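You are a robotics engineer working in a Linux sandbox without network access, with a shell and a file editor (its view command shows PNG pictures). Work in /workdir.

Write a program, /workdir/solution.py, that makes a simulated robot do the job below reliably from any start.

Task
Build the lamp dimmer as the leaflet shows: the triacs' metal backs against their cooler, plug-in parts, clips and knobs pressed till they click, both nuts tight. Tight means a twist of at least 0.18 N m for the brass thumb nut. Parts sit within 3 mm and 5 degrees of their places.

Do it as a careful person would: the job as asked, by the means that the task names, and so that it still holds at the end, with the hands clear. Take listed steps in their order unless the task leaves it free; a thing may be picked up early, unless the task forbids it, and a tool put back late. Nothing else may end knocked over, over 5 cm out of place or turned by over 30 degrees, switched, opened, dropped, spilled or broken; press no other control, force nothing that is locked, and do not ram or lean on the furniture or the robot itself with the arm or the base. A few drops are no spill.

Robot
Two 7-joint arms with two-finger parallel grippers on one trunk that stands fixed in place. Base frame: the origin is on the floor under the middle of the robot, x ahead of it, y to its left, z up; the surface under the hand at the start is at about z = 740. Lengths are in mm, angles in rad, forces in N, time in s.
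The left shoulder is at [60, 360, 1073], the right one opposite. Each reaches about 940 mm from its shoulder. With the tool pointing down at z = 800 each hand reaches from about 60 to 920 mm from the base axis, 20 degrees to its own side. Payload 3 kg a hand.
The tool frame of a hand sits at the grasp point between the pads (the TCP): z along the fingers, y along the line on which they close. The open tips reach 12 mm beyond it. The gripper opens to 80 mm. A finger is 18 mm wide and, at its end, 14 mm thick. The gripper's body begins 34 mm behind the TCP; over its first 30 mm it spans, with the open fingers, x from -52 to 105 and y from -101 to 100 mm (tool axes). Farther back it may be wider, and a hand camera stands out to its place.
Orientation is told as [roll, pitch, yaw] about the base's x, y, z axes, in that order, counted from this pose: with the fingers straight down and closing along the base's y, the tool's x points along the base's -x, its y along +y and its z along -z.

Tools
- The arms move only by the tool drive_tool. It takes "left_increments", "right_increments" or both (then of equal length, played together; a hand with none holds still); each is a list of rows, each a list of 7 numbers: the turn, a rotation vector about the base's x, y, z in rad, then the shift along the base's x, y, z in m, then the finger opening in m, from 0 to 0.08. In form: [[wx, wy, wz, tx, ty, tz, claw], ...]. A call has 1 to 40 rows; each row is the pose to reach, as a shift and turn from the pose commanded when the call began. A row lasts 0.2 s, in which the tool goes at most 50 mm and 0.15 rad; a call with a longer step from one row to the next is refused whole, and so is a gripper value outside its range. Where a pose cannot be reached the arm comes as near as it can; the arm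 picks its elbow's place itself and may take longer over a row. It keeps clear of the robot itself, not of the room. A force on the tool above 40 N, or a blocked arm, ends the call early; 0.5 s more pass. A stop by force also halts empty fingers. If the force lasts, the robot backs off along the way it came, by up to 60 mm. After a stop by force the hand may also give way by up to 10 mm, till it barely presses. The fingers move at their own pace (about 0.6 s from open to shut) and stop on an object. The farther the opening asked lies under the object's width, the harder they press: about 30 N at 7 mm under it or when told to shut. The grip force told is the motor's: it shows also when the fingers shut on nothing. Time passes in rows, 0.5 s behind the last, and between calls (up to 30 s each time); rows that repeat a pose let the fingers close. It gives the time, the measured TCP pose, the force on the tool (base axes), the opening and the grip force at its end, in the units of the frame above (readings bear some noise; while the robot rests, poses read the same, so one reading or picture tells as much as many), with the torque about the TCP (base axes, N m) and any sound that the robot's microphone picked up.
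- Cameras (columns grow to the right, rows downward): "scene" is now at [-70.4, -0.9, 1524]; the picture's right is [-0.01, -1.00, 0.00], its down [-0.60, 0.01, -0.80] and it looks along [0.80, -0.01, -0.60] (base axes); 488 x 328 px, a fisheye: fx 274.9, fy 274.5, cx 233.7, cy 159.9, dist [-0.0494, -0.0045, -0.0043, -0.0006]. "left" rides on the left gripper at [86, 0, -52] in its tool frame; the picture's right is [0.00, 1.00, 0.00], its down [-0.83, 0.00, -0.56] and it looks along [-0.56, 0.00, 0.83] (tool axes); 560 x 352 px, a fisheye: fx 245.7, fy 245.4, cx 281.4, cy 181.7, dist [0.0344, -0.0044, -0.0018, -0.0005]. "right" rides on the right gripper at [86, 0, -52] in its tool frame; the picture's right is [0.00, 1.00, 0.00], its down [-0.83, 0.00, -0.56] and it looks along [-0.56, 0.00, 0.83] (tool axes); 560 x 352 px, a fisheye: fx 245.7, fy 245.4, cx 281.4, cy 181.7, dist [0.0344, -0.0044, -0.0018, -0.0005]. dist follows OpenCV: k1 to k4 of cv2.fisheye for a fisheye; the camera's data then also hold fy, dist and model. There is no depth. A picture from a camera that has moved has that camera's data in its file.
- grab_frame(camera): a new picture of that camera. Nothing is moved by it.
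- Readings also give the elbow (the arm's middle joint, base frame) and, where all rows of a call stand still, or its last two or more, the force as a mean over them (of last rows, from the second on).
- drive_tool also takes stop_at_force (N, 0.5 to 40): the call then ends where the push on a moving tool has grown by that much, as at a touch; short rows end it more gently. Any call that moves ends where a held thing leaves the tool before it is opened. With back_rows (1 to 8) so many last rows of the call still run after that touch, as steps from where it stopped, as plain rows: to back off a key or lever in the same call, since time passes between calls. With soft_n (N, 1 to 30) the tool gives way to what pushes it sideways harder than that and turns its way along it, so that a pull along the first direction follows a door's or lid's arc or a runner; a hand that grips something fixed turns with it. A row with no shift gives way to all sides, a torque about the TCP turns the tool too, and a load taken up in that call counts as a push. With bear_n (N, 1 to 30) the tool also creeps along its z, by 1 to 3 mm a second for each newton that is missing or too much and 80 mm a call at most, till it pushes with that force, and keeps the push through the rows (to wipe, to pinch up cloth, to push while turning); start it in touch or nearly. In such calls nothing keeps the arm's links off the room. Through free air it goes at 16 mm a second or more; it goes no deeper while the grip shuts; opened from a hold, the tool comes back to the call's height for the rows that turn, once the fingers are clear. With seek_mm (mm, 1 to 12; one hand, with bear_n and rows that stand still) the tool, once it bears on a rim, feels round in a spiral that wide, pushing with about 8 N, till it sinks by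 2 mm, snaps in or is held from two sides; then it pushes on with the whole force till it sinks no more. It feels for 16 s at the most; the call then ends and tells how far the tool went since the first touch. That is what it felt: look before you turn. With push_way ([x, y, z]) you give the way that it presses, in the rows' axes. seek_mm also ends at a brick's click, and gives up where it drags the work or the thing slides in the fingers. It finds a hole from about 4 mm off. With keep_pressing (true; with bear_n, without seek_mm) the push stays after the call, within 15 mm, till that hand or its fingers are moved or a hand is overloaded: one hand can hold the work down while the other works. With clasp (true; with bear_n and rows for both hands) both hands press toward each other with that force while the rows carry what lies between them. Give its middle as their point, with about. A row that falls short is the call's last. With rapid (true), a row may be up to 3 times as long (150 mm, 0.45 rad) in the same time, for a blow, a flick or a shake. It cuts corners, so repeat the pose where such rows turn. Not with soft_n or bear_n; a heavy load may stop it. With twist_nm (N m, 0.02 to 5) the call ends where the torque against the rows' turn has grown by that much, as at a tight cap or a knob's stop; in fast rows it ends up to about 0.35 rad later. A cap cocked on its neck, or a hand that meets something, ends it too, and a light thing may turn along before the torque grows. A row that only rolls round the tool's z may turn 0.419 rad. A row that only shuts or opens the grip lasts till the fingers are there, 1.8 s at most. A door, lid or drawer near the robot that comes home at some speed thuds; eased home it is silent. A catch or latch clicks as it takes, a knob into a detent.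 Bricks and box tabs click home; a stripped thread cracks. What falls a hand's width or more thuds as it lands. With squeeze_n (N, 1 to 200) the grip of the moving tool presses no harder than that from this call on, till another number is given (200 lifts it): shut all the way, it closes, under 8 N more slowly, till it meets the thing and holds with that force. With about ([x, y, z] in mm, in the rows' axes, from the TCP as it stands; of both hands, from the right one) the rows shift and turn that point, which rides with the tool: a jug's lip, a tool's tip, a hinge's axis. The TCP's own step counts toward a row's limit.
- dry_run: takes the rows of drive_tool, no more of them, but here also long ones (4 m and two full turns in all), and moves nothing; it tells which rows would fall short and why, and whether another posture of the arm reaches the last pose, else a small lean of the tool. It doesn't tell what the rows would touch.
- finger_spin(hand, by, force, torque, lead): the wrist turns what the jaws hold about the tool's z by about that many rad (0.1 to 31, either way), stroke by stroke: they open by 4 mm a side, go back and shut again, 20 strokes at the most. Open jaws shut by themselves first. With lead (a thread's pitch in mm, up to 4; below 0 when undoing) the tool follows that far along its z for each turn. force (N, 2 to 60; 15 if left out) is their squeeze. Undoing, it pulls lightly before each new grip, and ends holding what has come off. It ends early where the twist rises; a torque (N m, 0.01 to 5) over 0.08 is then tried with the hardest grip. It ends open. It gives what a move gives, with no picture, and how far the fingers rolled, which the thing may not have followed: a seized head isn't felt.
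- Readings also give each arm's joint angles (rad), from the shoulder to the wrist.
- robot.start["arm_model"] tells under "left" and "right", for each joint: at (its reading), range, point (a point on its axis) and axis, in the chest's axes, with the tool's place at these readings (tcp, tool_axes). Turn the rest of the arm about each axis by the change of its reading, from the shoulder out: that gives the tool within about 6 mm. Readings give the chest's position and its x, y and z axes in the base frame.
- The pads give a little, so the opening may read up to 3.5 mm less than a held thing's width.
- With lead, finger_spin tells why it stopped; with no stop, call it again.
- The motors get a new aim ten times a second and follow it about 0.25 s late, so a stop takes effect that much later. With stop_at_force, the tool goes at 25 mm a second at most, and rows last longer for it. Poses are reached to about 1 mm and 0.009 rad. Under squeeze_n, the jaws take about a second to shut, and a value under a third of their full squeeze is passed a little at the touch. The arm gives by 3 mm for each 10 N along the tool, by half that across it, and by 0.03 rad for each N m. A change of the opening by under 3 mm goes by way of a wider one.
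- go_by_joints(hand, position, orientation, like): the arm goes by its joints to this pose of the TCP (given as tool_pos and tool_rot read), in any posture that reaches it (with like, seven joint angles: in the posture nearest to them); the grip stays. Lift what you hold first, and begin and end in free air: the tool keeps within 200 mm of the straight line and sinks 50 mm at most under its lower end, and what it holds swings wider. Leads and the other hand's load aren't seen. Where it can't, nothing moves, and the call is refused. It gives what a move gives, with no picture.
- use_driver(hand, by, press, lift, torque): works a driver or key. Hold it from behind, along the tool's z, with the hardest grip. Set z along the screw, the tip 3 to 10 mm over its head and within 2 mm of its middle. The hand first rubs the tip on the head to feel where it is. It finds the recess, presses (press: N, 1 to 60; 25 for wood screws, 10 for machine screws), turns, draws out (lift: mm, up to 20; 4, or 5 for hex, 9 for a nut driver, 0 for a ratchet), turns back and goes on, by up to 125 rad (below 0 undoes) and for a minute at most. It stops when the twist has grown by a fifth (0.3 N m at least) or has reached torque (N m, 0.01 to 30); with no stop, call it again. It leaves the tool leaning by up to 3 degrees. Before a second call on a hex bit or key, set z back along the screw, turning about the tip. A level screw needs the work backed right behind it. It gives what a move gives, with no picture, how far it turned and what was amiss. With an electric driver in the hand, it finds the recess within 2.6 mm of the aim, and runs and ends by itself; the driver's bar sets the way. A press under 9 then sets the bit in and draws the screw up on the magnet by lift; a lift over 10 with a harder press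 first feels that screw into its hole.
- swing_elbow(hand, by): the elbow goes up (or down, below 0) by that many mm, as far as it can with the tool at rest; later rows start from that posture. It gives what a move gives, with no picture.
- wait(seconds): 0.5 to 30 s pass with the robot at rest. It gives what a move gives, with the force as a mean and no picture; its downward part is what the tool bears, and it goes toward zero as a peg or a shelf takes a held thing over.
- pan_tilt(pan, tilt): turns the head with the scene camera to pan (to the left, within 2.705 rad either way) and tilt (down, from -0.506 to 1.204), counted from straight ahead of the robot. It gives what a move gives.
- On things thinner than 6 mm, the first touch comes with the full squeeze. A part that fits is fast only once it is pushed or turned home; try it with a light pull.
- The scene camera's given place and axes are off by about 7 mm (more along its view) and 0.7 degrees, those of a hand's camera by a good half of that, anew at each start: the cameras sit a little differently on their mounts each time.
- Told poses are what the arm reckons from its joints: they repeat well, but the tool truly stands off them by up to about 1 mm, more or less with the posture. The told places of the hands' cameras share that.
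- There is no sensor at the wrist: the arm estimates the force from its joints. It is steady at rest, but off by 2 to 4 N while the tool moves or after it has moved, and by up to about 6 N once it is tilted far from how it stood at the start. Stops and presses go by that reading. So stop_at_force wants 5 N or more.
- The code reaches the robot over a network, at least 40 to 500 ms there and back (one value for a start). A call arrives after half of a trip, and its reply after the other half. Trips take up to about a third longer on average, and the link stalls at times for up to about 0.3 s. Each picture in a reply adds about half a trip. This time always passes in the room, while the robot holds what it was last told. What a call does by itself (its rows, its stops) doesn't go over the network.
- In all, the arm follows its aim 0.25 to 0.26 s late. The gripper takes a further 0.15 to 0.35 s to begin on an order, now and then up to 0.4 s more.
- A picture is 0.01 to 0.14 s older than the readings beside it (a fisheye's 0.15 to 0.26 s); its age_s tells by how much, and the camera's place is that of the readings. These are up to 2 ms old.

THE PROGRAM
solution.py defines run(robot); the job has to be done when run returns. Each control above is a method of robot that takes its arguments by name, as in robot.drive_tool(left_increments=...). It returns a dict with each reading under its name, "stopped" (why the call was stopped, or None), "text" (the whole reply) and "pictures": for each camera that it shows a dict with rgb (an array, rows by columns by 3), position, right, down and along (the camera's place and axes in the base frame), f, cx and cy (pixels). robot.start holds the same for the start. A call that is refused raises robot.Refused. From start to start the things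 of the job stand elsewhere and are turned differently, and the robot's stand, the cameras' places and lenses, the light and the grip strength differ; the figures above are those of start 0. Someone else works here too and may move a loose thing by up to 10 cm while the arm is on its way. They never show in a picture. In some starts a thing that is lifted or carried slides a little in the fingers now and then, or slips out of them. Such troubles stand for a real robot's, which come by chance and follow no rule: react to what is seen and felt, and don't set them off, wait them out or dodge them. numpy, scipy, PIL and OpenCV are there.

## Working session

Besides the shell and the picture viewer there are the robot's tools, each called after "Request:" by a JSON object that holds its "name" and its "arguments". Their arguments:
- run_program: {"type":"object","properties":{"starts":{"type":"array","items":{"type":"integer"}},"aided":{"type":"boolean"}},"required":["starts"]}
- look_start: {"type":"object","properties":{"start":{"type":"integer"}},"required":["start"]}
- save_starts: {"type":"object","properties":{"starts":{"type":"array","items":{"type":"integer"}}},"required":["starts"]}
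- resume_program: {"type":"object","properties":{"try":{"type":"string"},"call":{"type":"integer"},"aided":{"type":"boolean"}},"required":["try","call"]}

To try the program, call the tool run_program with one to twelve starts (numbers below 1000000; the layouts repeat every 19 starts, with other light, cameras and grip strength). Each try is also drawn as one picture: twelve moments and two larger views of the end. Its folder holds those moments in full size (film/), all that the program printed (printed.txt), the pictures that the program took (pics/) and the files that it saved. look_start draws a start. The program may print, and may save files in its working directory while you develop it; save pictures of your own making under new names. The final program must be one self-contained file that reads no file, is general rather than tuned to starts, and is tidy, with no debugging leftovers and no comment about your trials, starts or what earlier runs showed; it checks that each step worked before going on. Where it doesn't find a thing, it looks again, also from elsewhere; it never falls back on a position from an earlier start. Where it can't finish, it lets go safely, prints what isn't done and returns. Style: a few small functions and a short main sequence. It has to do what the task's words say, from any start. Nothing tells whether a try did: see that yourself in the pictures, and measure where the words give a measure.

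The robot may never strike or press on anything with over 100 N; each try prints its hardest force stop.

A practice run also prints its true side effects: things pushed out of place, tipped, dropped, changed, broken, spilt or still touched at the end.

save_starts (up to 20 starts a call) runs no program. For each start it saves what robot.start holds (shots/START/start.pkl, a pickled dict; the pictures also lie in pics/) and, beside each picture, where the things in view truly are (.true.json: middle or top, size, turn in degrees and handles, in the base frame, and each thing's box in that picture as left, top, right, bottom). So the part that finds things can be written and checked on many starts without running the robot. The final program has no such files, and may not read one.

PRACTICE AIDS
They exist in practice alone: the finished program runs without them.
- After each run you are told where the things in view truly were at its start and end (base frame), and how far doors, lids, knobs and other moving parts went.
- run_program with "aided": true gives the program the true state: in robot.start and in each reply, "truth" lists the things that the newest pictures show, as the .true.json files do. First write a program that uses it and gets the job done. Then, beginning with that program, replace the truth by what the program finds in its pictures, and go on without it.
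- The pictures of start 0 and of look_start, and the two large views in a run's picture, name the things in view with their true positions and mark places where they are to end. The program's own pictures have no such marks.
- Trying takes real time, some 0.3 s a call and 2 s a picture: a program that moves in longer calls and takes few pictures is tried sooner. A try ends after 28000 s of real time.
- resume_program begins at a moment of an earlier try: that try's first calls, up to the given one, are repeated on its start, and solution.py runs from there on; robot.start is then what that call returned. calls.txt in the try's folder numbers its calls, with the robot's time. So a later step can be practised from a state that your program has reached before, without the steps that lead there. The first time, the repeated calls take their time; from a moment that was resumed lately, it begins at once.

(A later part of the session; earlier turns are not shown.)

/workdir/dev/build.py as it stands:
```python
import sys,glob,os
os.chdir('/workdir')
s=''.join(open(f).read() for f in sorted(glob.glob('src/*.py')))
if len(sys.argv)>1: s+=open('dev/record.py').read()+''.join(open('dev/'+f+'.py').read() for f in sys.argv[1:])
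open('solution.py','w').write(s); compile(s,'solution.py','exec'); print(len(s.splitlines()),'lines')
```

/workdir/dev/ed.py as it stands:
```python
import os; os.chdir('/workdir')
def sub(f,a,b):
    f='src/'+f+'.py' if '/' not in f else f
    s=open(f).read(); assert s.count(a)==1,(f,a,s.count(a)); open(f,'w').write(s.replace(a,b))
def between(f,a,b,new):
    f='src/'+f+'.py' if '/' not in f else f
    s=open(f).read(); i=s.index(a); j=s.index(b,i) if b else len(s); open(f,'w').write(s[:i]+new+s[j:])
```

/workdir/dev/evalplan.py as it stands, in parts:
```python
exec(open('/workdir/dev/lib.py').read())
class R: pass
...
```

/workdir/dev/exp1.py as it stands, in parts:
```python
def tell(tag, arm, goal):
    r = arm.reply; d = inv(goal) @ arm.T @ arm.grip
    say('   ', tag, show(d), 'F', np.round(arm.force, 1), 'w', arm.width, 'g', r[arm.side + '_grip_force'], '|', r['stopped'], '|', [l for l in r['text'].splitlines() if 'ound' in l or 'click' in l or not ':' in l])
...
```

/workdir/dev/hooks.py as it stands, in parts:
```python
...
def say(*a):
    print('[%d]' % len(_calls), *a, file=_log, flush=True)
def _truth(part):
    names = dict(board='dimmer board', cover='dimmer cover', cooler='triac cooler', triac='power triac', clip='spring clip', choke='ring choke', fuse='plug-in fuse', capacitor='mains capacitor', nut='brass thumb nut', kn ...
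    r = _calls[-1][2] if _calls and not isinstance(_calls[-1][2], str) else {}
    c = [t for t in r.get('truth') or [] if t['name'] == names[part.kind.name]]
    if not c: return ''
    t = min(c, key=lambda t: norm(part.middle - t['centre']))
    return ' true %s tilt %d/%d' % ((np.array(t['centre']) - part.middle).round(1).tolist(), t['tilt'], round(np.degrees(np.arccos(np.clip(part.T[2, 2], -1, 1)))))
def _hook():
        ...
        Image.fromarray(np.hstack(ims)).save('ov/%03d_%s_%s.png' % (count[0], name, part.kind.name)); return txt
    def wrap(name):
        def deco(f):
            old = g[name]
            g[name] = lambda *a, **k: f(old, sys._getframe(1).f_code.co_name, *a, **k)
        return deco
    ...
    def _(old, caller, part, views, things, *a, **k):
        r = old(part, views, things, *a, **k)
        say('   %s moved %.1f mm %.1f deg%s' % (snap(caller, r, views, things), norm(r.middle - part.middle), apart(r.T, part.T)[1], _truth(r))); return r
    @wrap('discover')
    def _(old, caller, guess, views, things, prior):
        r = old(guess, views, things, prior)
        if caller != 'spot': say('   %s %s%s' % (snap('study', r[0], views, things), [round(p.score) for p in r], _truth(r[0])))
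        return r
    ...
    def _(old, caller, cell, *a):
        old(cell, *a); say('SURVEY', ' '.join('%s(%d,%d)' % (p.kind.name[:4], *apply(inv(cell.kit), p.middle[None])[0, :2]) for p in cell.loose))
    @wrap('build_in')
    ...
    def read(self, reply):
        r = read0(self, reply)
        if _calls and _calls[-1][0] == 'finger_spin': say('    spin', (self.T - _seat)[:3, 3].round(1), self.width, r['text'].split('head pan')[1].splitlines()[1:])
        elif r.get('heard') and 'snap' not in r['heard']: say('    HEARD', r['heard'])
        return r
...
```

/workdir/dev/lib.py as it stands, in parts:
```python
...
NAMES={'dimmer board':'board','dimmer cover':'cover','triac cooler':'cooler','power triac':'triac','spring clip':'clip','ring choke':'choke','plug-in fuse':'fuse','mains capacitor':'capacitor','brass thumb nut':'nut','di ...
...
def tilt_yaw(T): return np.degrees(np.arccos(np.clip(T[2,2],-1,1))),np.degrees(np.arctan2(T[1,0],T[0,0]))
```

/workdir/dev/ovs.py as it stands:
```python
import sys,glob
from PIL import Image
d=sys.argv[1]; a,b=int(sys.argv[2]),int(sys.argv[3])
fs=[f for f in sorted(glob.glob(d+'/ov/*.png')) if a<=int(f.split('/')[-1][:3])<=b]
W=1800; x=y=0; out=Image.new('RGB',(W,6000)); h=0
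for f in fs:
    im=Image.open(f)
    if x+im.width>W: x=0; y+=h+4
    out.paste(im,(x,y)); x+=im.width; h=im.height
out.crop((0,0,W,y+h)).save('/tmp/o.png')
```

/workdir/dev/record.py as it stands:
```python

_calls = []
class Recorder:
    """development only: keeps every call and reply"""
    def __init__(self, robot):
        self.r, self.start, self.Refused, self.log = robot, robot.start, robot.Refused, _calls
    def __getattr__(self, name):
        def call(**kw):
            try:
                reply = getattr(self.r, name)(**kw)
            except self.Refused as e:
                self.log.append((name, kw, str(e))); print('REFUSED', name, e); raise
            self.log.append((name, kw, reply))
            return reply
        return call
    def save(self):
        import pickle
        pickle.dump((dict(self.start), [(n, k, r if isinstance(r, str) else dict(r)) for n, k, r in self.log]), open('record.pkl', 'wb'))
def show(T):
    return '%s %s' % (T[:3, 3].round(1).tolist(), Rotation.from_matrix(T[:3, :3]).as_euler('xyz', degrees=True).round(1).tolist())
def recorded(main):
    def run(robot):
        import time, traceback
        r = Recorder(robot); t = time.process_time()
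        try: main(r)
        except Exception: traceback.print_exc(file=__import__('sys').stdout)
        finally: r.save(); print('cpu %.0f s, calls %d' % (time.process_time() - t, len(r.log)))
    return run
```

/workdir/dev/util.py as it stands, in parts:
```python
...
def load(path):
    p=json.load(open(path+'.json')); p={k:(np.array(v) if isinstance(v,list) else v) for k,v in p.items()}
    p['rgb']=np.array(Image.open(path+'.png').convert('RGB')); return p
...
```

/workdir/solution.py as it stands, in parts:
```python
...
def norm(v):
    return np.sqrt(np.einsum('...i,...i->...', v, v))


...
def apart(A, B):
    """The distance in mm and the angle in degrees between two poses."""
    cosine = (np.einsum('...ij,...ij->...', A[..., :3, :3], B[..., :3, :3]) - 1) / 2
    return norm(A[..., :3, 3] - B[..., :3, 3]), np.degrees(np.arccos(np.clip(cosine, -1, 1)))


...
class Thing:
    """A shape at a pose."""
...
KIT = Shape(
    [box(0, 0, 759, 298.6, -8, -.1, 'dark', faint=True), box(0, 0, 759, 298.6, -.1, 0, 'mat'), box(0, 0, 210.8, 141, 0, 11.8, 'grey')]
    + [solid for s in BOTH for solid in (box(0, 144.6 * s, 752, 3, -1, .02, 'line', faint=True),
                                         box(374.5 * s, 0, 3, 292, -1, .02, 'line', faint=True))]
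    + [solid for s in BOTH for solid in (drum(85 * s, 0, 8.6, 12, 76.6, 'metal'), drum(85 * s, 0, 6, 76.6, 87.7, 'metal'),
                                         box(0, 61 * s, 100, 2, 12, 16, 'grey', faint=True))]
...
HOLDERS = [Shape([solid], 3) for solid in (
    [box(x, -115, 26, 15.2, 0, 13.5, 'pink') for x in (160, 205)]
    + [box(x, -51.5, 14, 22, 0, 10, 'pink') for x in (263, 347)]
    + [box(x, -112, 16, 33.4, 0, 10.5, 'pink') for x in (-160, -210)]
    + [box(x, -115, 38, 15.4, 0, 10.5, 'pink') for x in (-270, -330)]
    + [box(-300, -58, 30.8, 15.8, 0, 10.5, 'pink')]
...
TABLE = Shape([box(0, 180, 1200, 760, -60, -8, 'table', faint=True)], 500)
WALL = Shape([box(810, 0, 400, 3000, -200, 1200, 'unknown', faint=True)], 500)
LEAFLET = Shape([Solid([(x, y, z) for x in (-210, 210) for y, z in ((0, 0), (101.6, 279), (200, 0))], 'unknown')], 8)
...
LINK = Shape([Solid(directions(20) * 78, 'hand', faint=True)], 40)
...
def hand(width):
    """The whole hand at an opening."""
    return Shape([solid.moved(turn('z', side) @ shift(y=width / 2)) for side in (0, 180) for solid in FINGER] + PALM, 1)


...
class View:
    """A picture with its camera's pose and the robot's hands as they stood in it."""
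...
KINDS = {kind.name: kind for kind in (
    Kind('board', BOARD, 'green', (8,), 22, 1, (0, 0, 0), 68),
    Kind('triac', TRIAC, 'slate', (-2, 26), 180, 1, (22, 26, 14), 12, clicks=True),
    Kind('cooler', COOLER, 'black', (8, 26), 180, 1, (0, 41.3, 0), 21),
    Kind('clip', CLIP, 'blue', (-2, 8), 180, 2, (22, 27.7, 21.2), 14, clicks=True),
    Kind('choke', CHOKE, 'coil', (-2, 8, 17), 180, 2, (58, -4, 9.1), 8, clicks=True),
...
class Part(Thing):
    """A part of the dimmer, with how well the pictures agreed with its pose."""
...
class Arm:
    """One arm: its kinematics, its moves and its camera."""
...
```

Request:
{"name": "run_program", "arguments": {"starts": [3,12], "aided": true}}

```text
start 3: the program ran to its end; ended at 426 s after 257 calls; force stops 0; side effects: none; picture: runs/012_start3/film.png
truly, at the start (base frame, mm): dimmer board middle [653.0, -254.0, 795.0], turned 36.0 degrees; triac cooler middle [501.0, -240.0, 771.0], turned -90.0 degrees; dimmer cover middle [644.0, 398.0, 794.0], turned 119.0 degrees; power triac middle [440.0, -95.0, 766.0], turned -90.0 degrees; power triac middle [440.0, -140.0, 766.0], turned -90.0 degrees; spring clip middle [518.0, -70.0, 761.0], turned 111.0 degrees; spring clip middle [520.0, -142.0, 761.0], turned -81.0 degrees; ring choke middle [459.0, 150.0, 755.0], turned -4.0 degrees; ring choke middle [405.0, 43.0, 754.0], turned -5.0 degrees; mains capacitor middle [431.0, 363.0, 757.0], turned 172.0 degrees; mains capacitor middle [371.0, 109.0, 745.0], turned 179.0 degrees; plug-in fuse middle [422.0, 156.0, 753.0], turned 170.0 degrees; brass thumb nut middle [393.0, -263.0, 749.0], turned -42.0 degrees; brass thumb nut middle [463.0, -325.0, 749.0], turned 158.0 degrees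; dimmer knob middle [612.0, 217.0, 756.0], turned -150.0 degrees; dimmer knob middle [503.0, 285.0, 756.0], turned -90.0 degrees
truly, at the end (base frame, mm): dimmer board middle [671.0, -116.0, 796.0], turned -88.0 degrees; triac cooler middle [501.0, -240.0, 771.0], turned -90.0 degrees; dimmer cover middle [644.0, 398.0, 794.0], turned 119.0 degrees; power triac middle [440.0, -95.0, 766.0], turned -90.0 degrees; power triac middle [440.0, -140.0, 766.0], turned -90.0 degrees; spring clip middle [518.0, -70.0, 761.0], turned 111.0 degrees; spring clip middle [520.0, -142.0, 761.0], turned -81.0 degrees; ring choke middle [459.0, 150.0, 755.0], turned -4.0 degrees; ring choke middle [405.0, 43.0, 754.0], turned -6.0 degrees; mains capacitor middle [371.0, 109.0, 745.0], turned 179.0 degrees; plug-in fuse middle [422.0, 156.0, 753.0], turned 170.0 degrees; brass thumb nut middle [393.0, -263.0, 749.0], turned -42.0 degrees; brass thumb nut middle [463.0, -325.0, 749.0], turned 158.0 degrees; dimmer knob middle [612.0, 217.0, 756.0], turned -150.0 degrees; dimmer knob middle [503.0, 285.0, 756.0], turned -90.0 degrees; dimmer base middle [555.0, 65.0, 792.0], turned -90.0 degrees
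Trying again: the board does not sit in the fingers as it did
Trying again: the board does not sit in the fingers as it did
Trying again: the board is not where it was
Trying again: the board does not sit in the fingers as it did
Trying again: the board does not sit in the fingers as it did
Trying again: the board is not where it was
Trying again: the board is not where it was
Trying again: the board does not sit in the fingers as it did
Trying again: the board does not sit in the fingers as it did
Trying again: the board is not where it was
Not done: a board could not be built in
cpu 44 s, calls 257

start 12: the program ran to its end; ended at 559 s after 285 calls; force stops 0; side effects: none; picture: runs/012_start12/film.png
truly, at the start (base frame, mm): dimmer board middle [761.0, -344.0, 791.0], turned 102.0 degrees; triac cooler middle [651.0, -290.0, 771.0], turned -90.0 degrees; dimmer cover middle [780.0, 270.0, 794.0], turned 100.0 degrees; power triac middle [590.0, -145.0, 766.0], turned -90.0 degrees; power triac middle [590.0, -190.0, 766.0], turned -90.0 degrees; spring clip middle [697.0, -171.0, 761.0], turned 134.0 degrees; spring clip middle [664.0, -194.0, 761.0], turned 148.0 degrees; ring choke middle [550.0, 130.0, 752.0], turned 0.0 degrees; ring choke middle [591.0, 407.0, 759.0], turned -22.0 degrees; mains capacitor middle [644.0, 380.0, 753.0], turned -114.0 degrees; mains capacitor middle [673.0, 303.0, 753.0], turned -87.0 degrees; plug-in fuse middle [533.0, 92.0, 745.0], turned 9.0 degrees; brass thumb nut middle [546.0, -252.0, 749.0], turned 42.0 degrees; brass thumb nut middle [527.0, -349.0, 747.0], turned -129.0 degrees; dimmer knob middle [634.0, 162.0, 756.0], turned -155.0 degrees; dimmer knob middle [630.0, 283.0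, 756.0], turned -78.0 degrees
truly, at the end (base frame, mm): dimmer board middle [821.0, -165.0, 796.0], turned -91.0 degrees; triac cooler middle [651.0, -290.0, 771.0], turned -90.0 degrees; dimmer cover middle [780.0, 270.0, 794.0], turned 100.0 degrees; power triac middle [590.0, -145.0, 766.0], turned -90.0 degrees; power triac middle [590.0, -190.0, 766.0], turned -90.0 degrees; spring clip middle [697.0, -171.0, 761.0], turned 134.0 degrees; spring clip middle [664.0, -194.0, 761.0], turned 148.0 degrees; ring choke middle [549.0, 130.0, 752.0], turned 0.0 degrees; ring choke middle [591.0, 407.0, 759.0], turned -22.0 degrees; mains capacitor middle [644.0, 380.0, 753.0], turned -114.0 degrees; mains capacitor middle [673.0, 303.0, 753.0], turned -87.0 degrees; plug-in fuse middle [533.0, 92.0, 745.0], turned 9.0 degrees; brass thumb nut middle [546.0, -252.0, 749.0], turned 42.0 degrees; brass thumb nut middle [527.0, -349.0, 747.0], turned -129.0 degrees; dimmer knob middle [634.0, 162.0, 756.0], turned -155.0 degrees; dimmer knob middle [630.0, 283.0, 756.0], turned -78.0 degrees
Trying again: the board does not sit in the fingers as it did
Trying again: the board does not sit in the fingers as it did
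Trying again: the board is not where it was
Trying again: the board does not sit in the fingers as it did
Trying again: the board does not sit in the fingers as it did
Trying again: the board does not sit in the fingers as it did
Trying again: the board is not where it was
Trying again: the board does not sit in the fingers as it did
Trying again: the board does not sit in the fingers as it did
Not done: a board could not be built in
cpu 45 s, calls 285
```

```bash
cd /workdir; head -50 runs/012_start3/log.txt; python3 dev/ovs.py runs/012_start3 1 14
```

```text
[32] SURVEY boar(319,98) cool(304,-53) cove(-333,89) chok(-84,-95) chok(22,-150) capa(-43,-183) nut(390,-91) nut(327,-160) capa(-298,-124) fuse(-90,-132) knob(-151,57) knob(-219,-51) clip(206,-34) tria(162,273) clip(134,-36) tria(204,-114)
[32] BOARD [0. 0. 0.]
[36]    1 study board 2.0/0.62 [39393] true [-0.3, -0.5, -0.0] tilt 0/0
[36]   plan 3.0+2.3 right w9/18 tilt 10 [21. 26. 15.] place tilt 10 [21. 26. 15.]
[41]    2 grasp board 2.3/0.66 moved 0.7 mm 0.2 deg true [0.3, -0.1, 0.2] tilt 0/0
[43]    3 grasp board 2.0/0.64 moved 0.5 mm 0.3 deg true [0.2, 0.2, 0.3] tilt 0/0
[48]   grasp w 8.7 of 9 F [ 1. -0. -2.] g 28
[51]    4 in_hand board 2.0/0.15 moved 2.0 mm 15.0 deg true [0.5, -1.3, 2.6] tilt 0/15
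[51] TROUBLE the board does not sit in the fingers as it did
[51]   -- clear_hands
[54]   -- put_down
[58]     push 6 N went 7.3 of 33.0 off [114.9 -80.   -3.4] F [ 2.  1. -0.] w 8.7 stop 
[65]    5 study board 1.9/0.62 [33426] true [-0.6, -0.4, 0.7] tilt 11/11
[65]   plan 2.0+2.5 right w10/19 tilt 16 [ -2. -11.  15.] place tilt 10 [ -2. -11.  15.]
[69]    6 grasp board 2.1/0.65 moved 0.7 mm 0.2 deg true [-0.3, -0.5, 1.3] tilt 11/11
[71]    7 grasp board 1.9/0.65 moved 0.4 mm 0.1 deg true [-0.1, -0.7, 0.9] tilt 11/11
[76]   grasp w 9.9 of 10 F [3. 2. 1.] g 31
[79]    8 in_hand board 1.8/0.11 moved 7.1 mm 14.5 deg true [1.0, 6.1, 4.1] tilt 0/14
[79] TROUBLE the board does not sit in the fingers as it did
[79]   -- clear_hands
[82]   -- put_down
[86]     push 6 N went 8.0 of 33.0 off [114.6 -59.7  -4.2] F [ 0. -0.  2.] w 9.9 stop 
[93]    9 study board 1.8/0.58 [32417] true [-0.2, -0.1, 0.2] tilt 11/11
[93]   plan 2.2+2.3 right w10/19 tilt 15 [ 14. -11.  15.] place tilt 10 [ 14. -11.  15.]
[97]    10 grasp board 2.2/0.68 moved 0.9 mm 0.5 deg true [-0.4, -0.9, -0.3] tilt 11/11
[99]    11 grasp board 1.9/0.16 moved 9.4 mm 2.7 deg true [0.2, 7.6, 5.0] tilt 11/9
[99] TROUBLE the board is not where it was
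[99]   grasp w 18.9 of 10 F [2. 1. 2.] g 0
[99]   -- clear_hands
[108]    12 study board 1.7/0.61 [23344] true [-0.2, -0.0, 0.2] tilt 11/11
[108]   plan 2.1+2.4 right w10/19 tilt 15 [ -2. -11.  15.] place tilt 10 [ -2. -11.  15.]
[111]    13 grasp board 2.1/0.67 moved 0.5 mm 0.6 deg true [-0.4, -0.4, 0.5] tilt 11/11
[113]    14 grasp board 1.8/0.63 moved 0.3 mm 0.1 deg true [-0.1, -0.5, 0.3] tilt 11/11
[118]   grasp w 9.9 of 10 F [ 2. -1.  1.] g 31
[121]    15 in_hand board 1.9/0.16 moved 6.3 mm 12.3 deg true [1.3, 4.6, 4.5] tilt 1/12
[121] TROUBLE the board does not sit in the fingers as it did
[121]   -- clear_hands
[124]   -- put_down
[128]     push 6 N went 11.6 of 33.0 off [ 115.5 -180.    -8.3] F [ 2. -1. -1.] w 9.9 stop 
[135]    16 study board 2.2/0.64 [42910] true [-0.2, -0.2, 1.0] tilt 9/9
[135]   plan 2.3+2.2 right w9/18 tilt 10 [-21.  26.  15.] place tilt 10 [-21.  26.  15.]
[138]    17 grasp board 1.6/0.65 moved 0.8 mm 0.0 deg true [0.1, -0.7, 0.3] tilt 9/9
[140]    18 grasp board 1.9/0.59 moved 0.4 mm 0.2 deg true [0.1, -0.6, 0.6] tilt 9/9
[145]   grasp w 8.7 of 9 F [4. 0. 2.] g 28
[148]    19 in_hand board 1.5/0.15 moved 11.9 mm 56.6 deg true [1.6, 9.1, 7.2] tilt 1/56
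[148] TROUBLE the board does not sit in the fingers as it did
[148]   -- clear_hands
[151]   -- put_down
[155]     push 6 N went 6.3 of 33.0 off [115.1 -79.8  -3.2] F [ 3. -0.  0.] w 8.7 stop 
[162]    20 study board 1.9/0.66 [37014] true [-0.0, -0.3, 0.8] tilt 11/11
```

View /tmp/o.png

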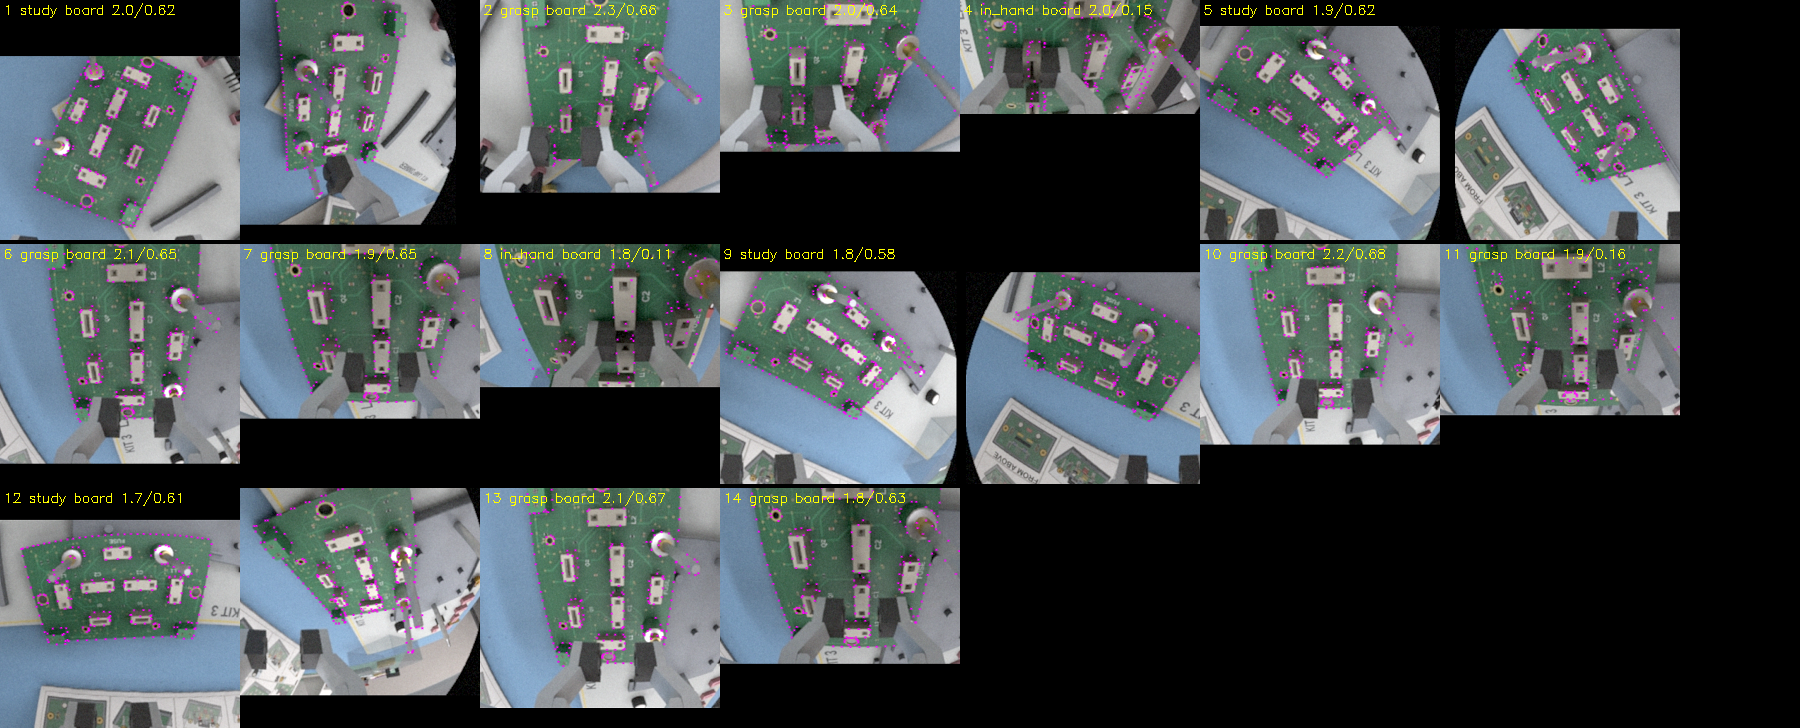

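```bash
cd /workdir && for d in runs/010_* runs/011_* runs/012_*; do echo $d $(stat -c '%w' $d/solution.py | cut -c12-19) $(ls -t --time-style=+%T -l $d/pics | sed -n '2p;$p' | awk '{print $6}') $(stat -c '%y' $d/record.pkl | cut -c12-19) $(stat -c '%y' $d/film.png | cut -c12-19) $(ls $d/pics/*.png | wc -l) $(wc -l < $d/calls.txt); done; ls -l --time-style=+%T runs/012_start3/ov runs/012_start12/ov | awk '{print $6,$7}' | sed -n '3p;20p;36p;42p;60p;75p'; df -h /workdir | tail -1; du -sh runs
```

```text
runs/010_start0 19:50:03 00:00:00 00:00:00 19:53:22 00:00:00 60 147
runs/010_start12 19:50:04 00:00:00 00:00:00 19:53:51 00:00:00 60 156
runs/010_start16 19:50:04 00:00:00 00:00:00 19:53:39 00:00:00 60 151
runs/010_start20 19:50:22 00:00:00 00:00:00 19:53:37 00:00:00 58 147
runs/010_start3 19:50:25 00:00:00 00:00:00 19:53:58 00:00:00 58 157
runs/010_start32 19:50:03 00:00:00 00:00:00 19:53:25 00:00:00 58 152
runs/010_start7 19:50:23 00:00:00 00:00:00 19:53:55 00:00:00 60 157
runs/010_start9 19:50:26 00:00:00 00:00:00 19:53:45 00:00:00 60 158
runs/011_start3 20:30:47 00:00:00 00:00:00 20:39:46 00:00:00 86 273
runs/012_start12 21:00:28 00:00:00 00:00:00 21:10:25 00:00:00 62 285
runs/012_start3 21:00:27 00:00:00 00:00:00 21:08:40 00:00:00 60 257
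21:02:07 001_study_board.png
21:05:48 018_grasp_board.png
21:09:39 034_study_board.png
 
21:05:18 018_grasp_board.png
21:08:26 033_study_board.png
/dev/vda        252G  2.5G   79G   4% /
1.1G	runs
```

```bash
cd /workdir && ls runs/012_start3/pics | head -12; python3 - <<'E'
exec(open('dev/ed.py').read())
open('dev/record.py','w').write('''

_calls = []
class Recorder:
    """development only: keeps every call and reply"""
    def __init__(self, robot):
        import pickle
        self.r, self.start, self.Refused, self.log = robot, robot.start, robot.Refused, _calls
        self.f = open('record.bin', 'wb'); pickle.dump(dict(self.start), self.f)
    def __getattr__(self, name):
        import pickle
        def call(**kw):
            try:
                reply = getattr(self.r, name)(**kw)
            except self.Refused as e:
                self.log.append((name, None, str(e))); pickle.dump((name, kw, str(e)), self.f); raise
            self.log.append((name, self.f.tell(), {k: v for k, v in reply.items() if k in ('truth', 'time')}))
            pickle.dump((name, kw, dict(reply)), self.f); self.f.flush()
            return reply
        return call
def show(T):
    return '%s %s' % (T[:3, 3].round(1).tolist(), Rotation.from_matrix(T[:3, :3]).as_euler('xyz', degrees=True).round(1).tolist())
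def recorded(main):
    def run(robot):
        import time, traceback, resource
        r = Recorder(robot); t = time.process_time()
        try: main(r)
        except Exception: traceback.print_exc(file=__import__('sys').stdout)
        finally: print('cpu %.0f s, %d MB' % (time.process_time() - t, resource.getrusage(0).ru_maxrss / 1000))
    return run
''')
sub('dev/hooks.py',"    def wrap(name):",'''    cases = open('cases.bin', 'wb')
    shapes = {id(s): k for k, s in enumerate([KIT, TABLE, WALL, LEAFLET, LINK, *HOLDERS])}
    def meta(t):
        return (t.kind.name if isinstance(t, Part) else shapes[id(t.shape)] if id(t.shape) in shapes else float(np.ptp([s.corners[:, 1].mean() for s in t.shape.solids[:8:4]]) - 9.2), t.T.copy())
    def case(what, caller, part, views, things, args, result):
        pickle.dump(dict(n=count[0], what=what, caller=caller, part=part and meta(part), things=[meta(t) for t in things], args=args, result=result,
                         truth=_calls[-1][2].get('truth'), views=[dict(at=v.at, T=v.T, white=v.arm.white, side=v.arm.side, tool=v.tool, hands=[meta(t) for t in v.hands]) for v in views]), cases); cases.flush()
    look0 = Arm.look
    def look(self, hands):
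        v = look0(self, hands); v.at = _calls[-1][1]; return v
    Arm.look = look
    def wrap(name):''')
sub('dev/hooks.py',"apart(r.T, part.T)[1], _truth(r))); return r","apart(r.T, part.T)[1], _truth(r)))\n        case('track', caller, part, views, things, a, r.T); return r")
sub('dev/hooks.py',"[round(p.score) for p in r], _truth(r[0])))","[round(p.score) for p in r], _truth(r[0]))); case('study', caller, guess, views, things, (), r[0].T)")
sub('dev/hooks.py',"        old(cell, *a); say(","        old(cell, *a); case('survey', caller, None, a[0], cell.fixed + cell.leaflet + cell.built, (), [meta(p) for p in cell.loose]); say(")
open('dev/replay.py','w').write('''import sys,os,pickle
# replays a record through a build of the program, in another folder
src,rec,out=sys.argv[1:4]; src=os.path.abspath(src)
def stream(f):
    f=open(f,'rb')
    while True:
        try: yield pickle.load(f)
        except EOFError: return
if rec.endswith('.pkl'): start,L=pickle.load(open(rec,'rb')); L=iter(L)
else: L=stream(os.path.abspath(rec)); start=next(L)
class R:
    class Refused(Exception): pass
    def __getattr__(s,name):
        def call(**k):
            n,kw,r=next(L); assert n==name,(n,name)
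            if isinstance(r,str): raise R.Refused(r)
            return r
        return call
R.start=start; os.makedirs(out,exist_ok=True); os.chdir(out); g={'__name__':'sol'}; exec(compile(open(src).read(),src,'exec'),g); g['run'](R())
''')
open('dev/lib.py','a').write('''
def stream(f):
    f=open(f,'rb')
    while True:
        try: yield pickle.load(f)
        except (EOFError,pickle.UnpicklingError): return
def unmeta(m):
    k,T=m
    return Part(KINDS[k],T) if isinstance(k,str) else Thing([KIT,TABLE,WALL,LEAFLET,LINK,*HOLDERS][k],T) if isinstance(k,int) else Thing(hand(round(k*2)/2),T)
def cases(d,want=lambda c:True):
    rec=open(d+'/record.bin','rb')
    for c in stream(d+'/cases.bin'):
        c['kind']=c['part'] and c['part'][0]
        if not want(c): continue
        V=[]
        for m in c['views']:
            rec.seek(m['at']); v=View(pickle.load(rec)[2]['pictures'][m['side']],m['T'],[unmeta(h) for h in m['hands']],m['white']); v.tool=m['tool']; v.side=m['side']; V.append(v)
        c['views']=V; c['things']=[unmeta(t) for t in c['things']]; c['part']=c['part'] and unmeta(c['part']); c['kit']=c['things'][0].T
        yield c
def terr(p,truth):
    c=[t for t in truth or [] if NAMES.get(t['name'])==p.kind.name]
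    if not c: return np.full(3,np.nan),np.nan
    t=min(c,key=lambda t:norm(p.middle-t['centre'])); return np.array(t['centre'])-p.middle,tilt_yaw(p.T)[0]-t['tilt']
''')
E
export OMP_NUM_THREADS=1 OPENBLAS_NUM_THREADS=1; python3 dev/build.py hooks; for s in 3 12; do python3 dev/replay.py solution.py runs/012_start$s/record.pkl rep/012_$s | tail -3 & done; wait; diff <(cut -c1-60 rep/012_3/log.txt) <(cut -c1-60 runs/012_start3/log.txt) | head -5
```

```text
000_left.json
000_left.png
000_right.json
000_right.png
000_scene.json
000_scene.png
003_left.json
003_left.png
006_left.json
006_left.png
009_left.json
009_left.png
1847 lines
Trying again: the board is not where it was
Not done: a board could not be built in
cpu 46 s, 324 MB
Trying again: the board does not sit in the fingers as it did
Not done: a board could not be built in
cpu 47 s, 337 MB
```

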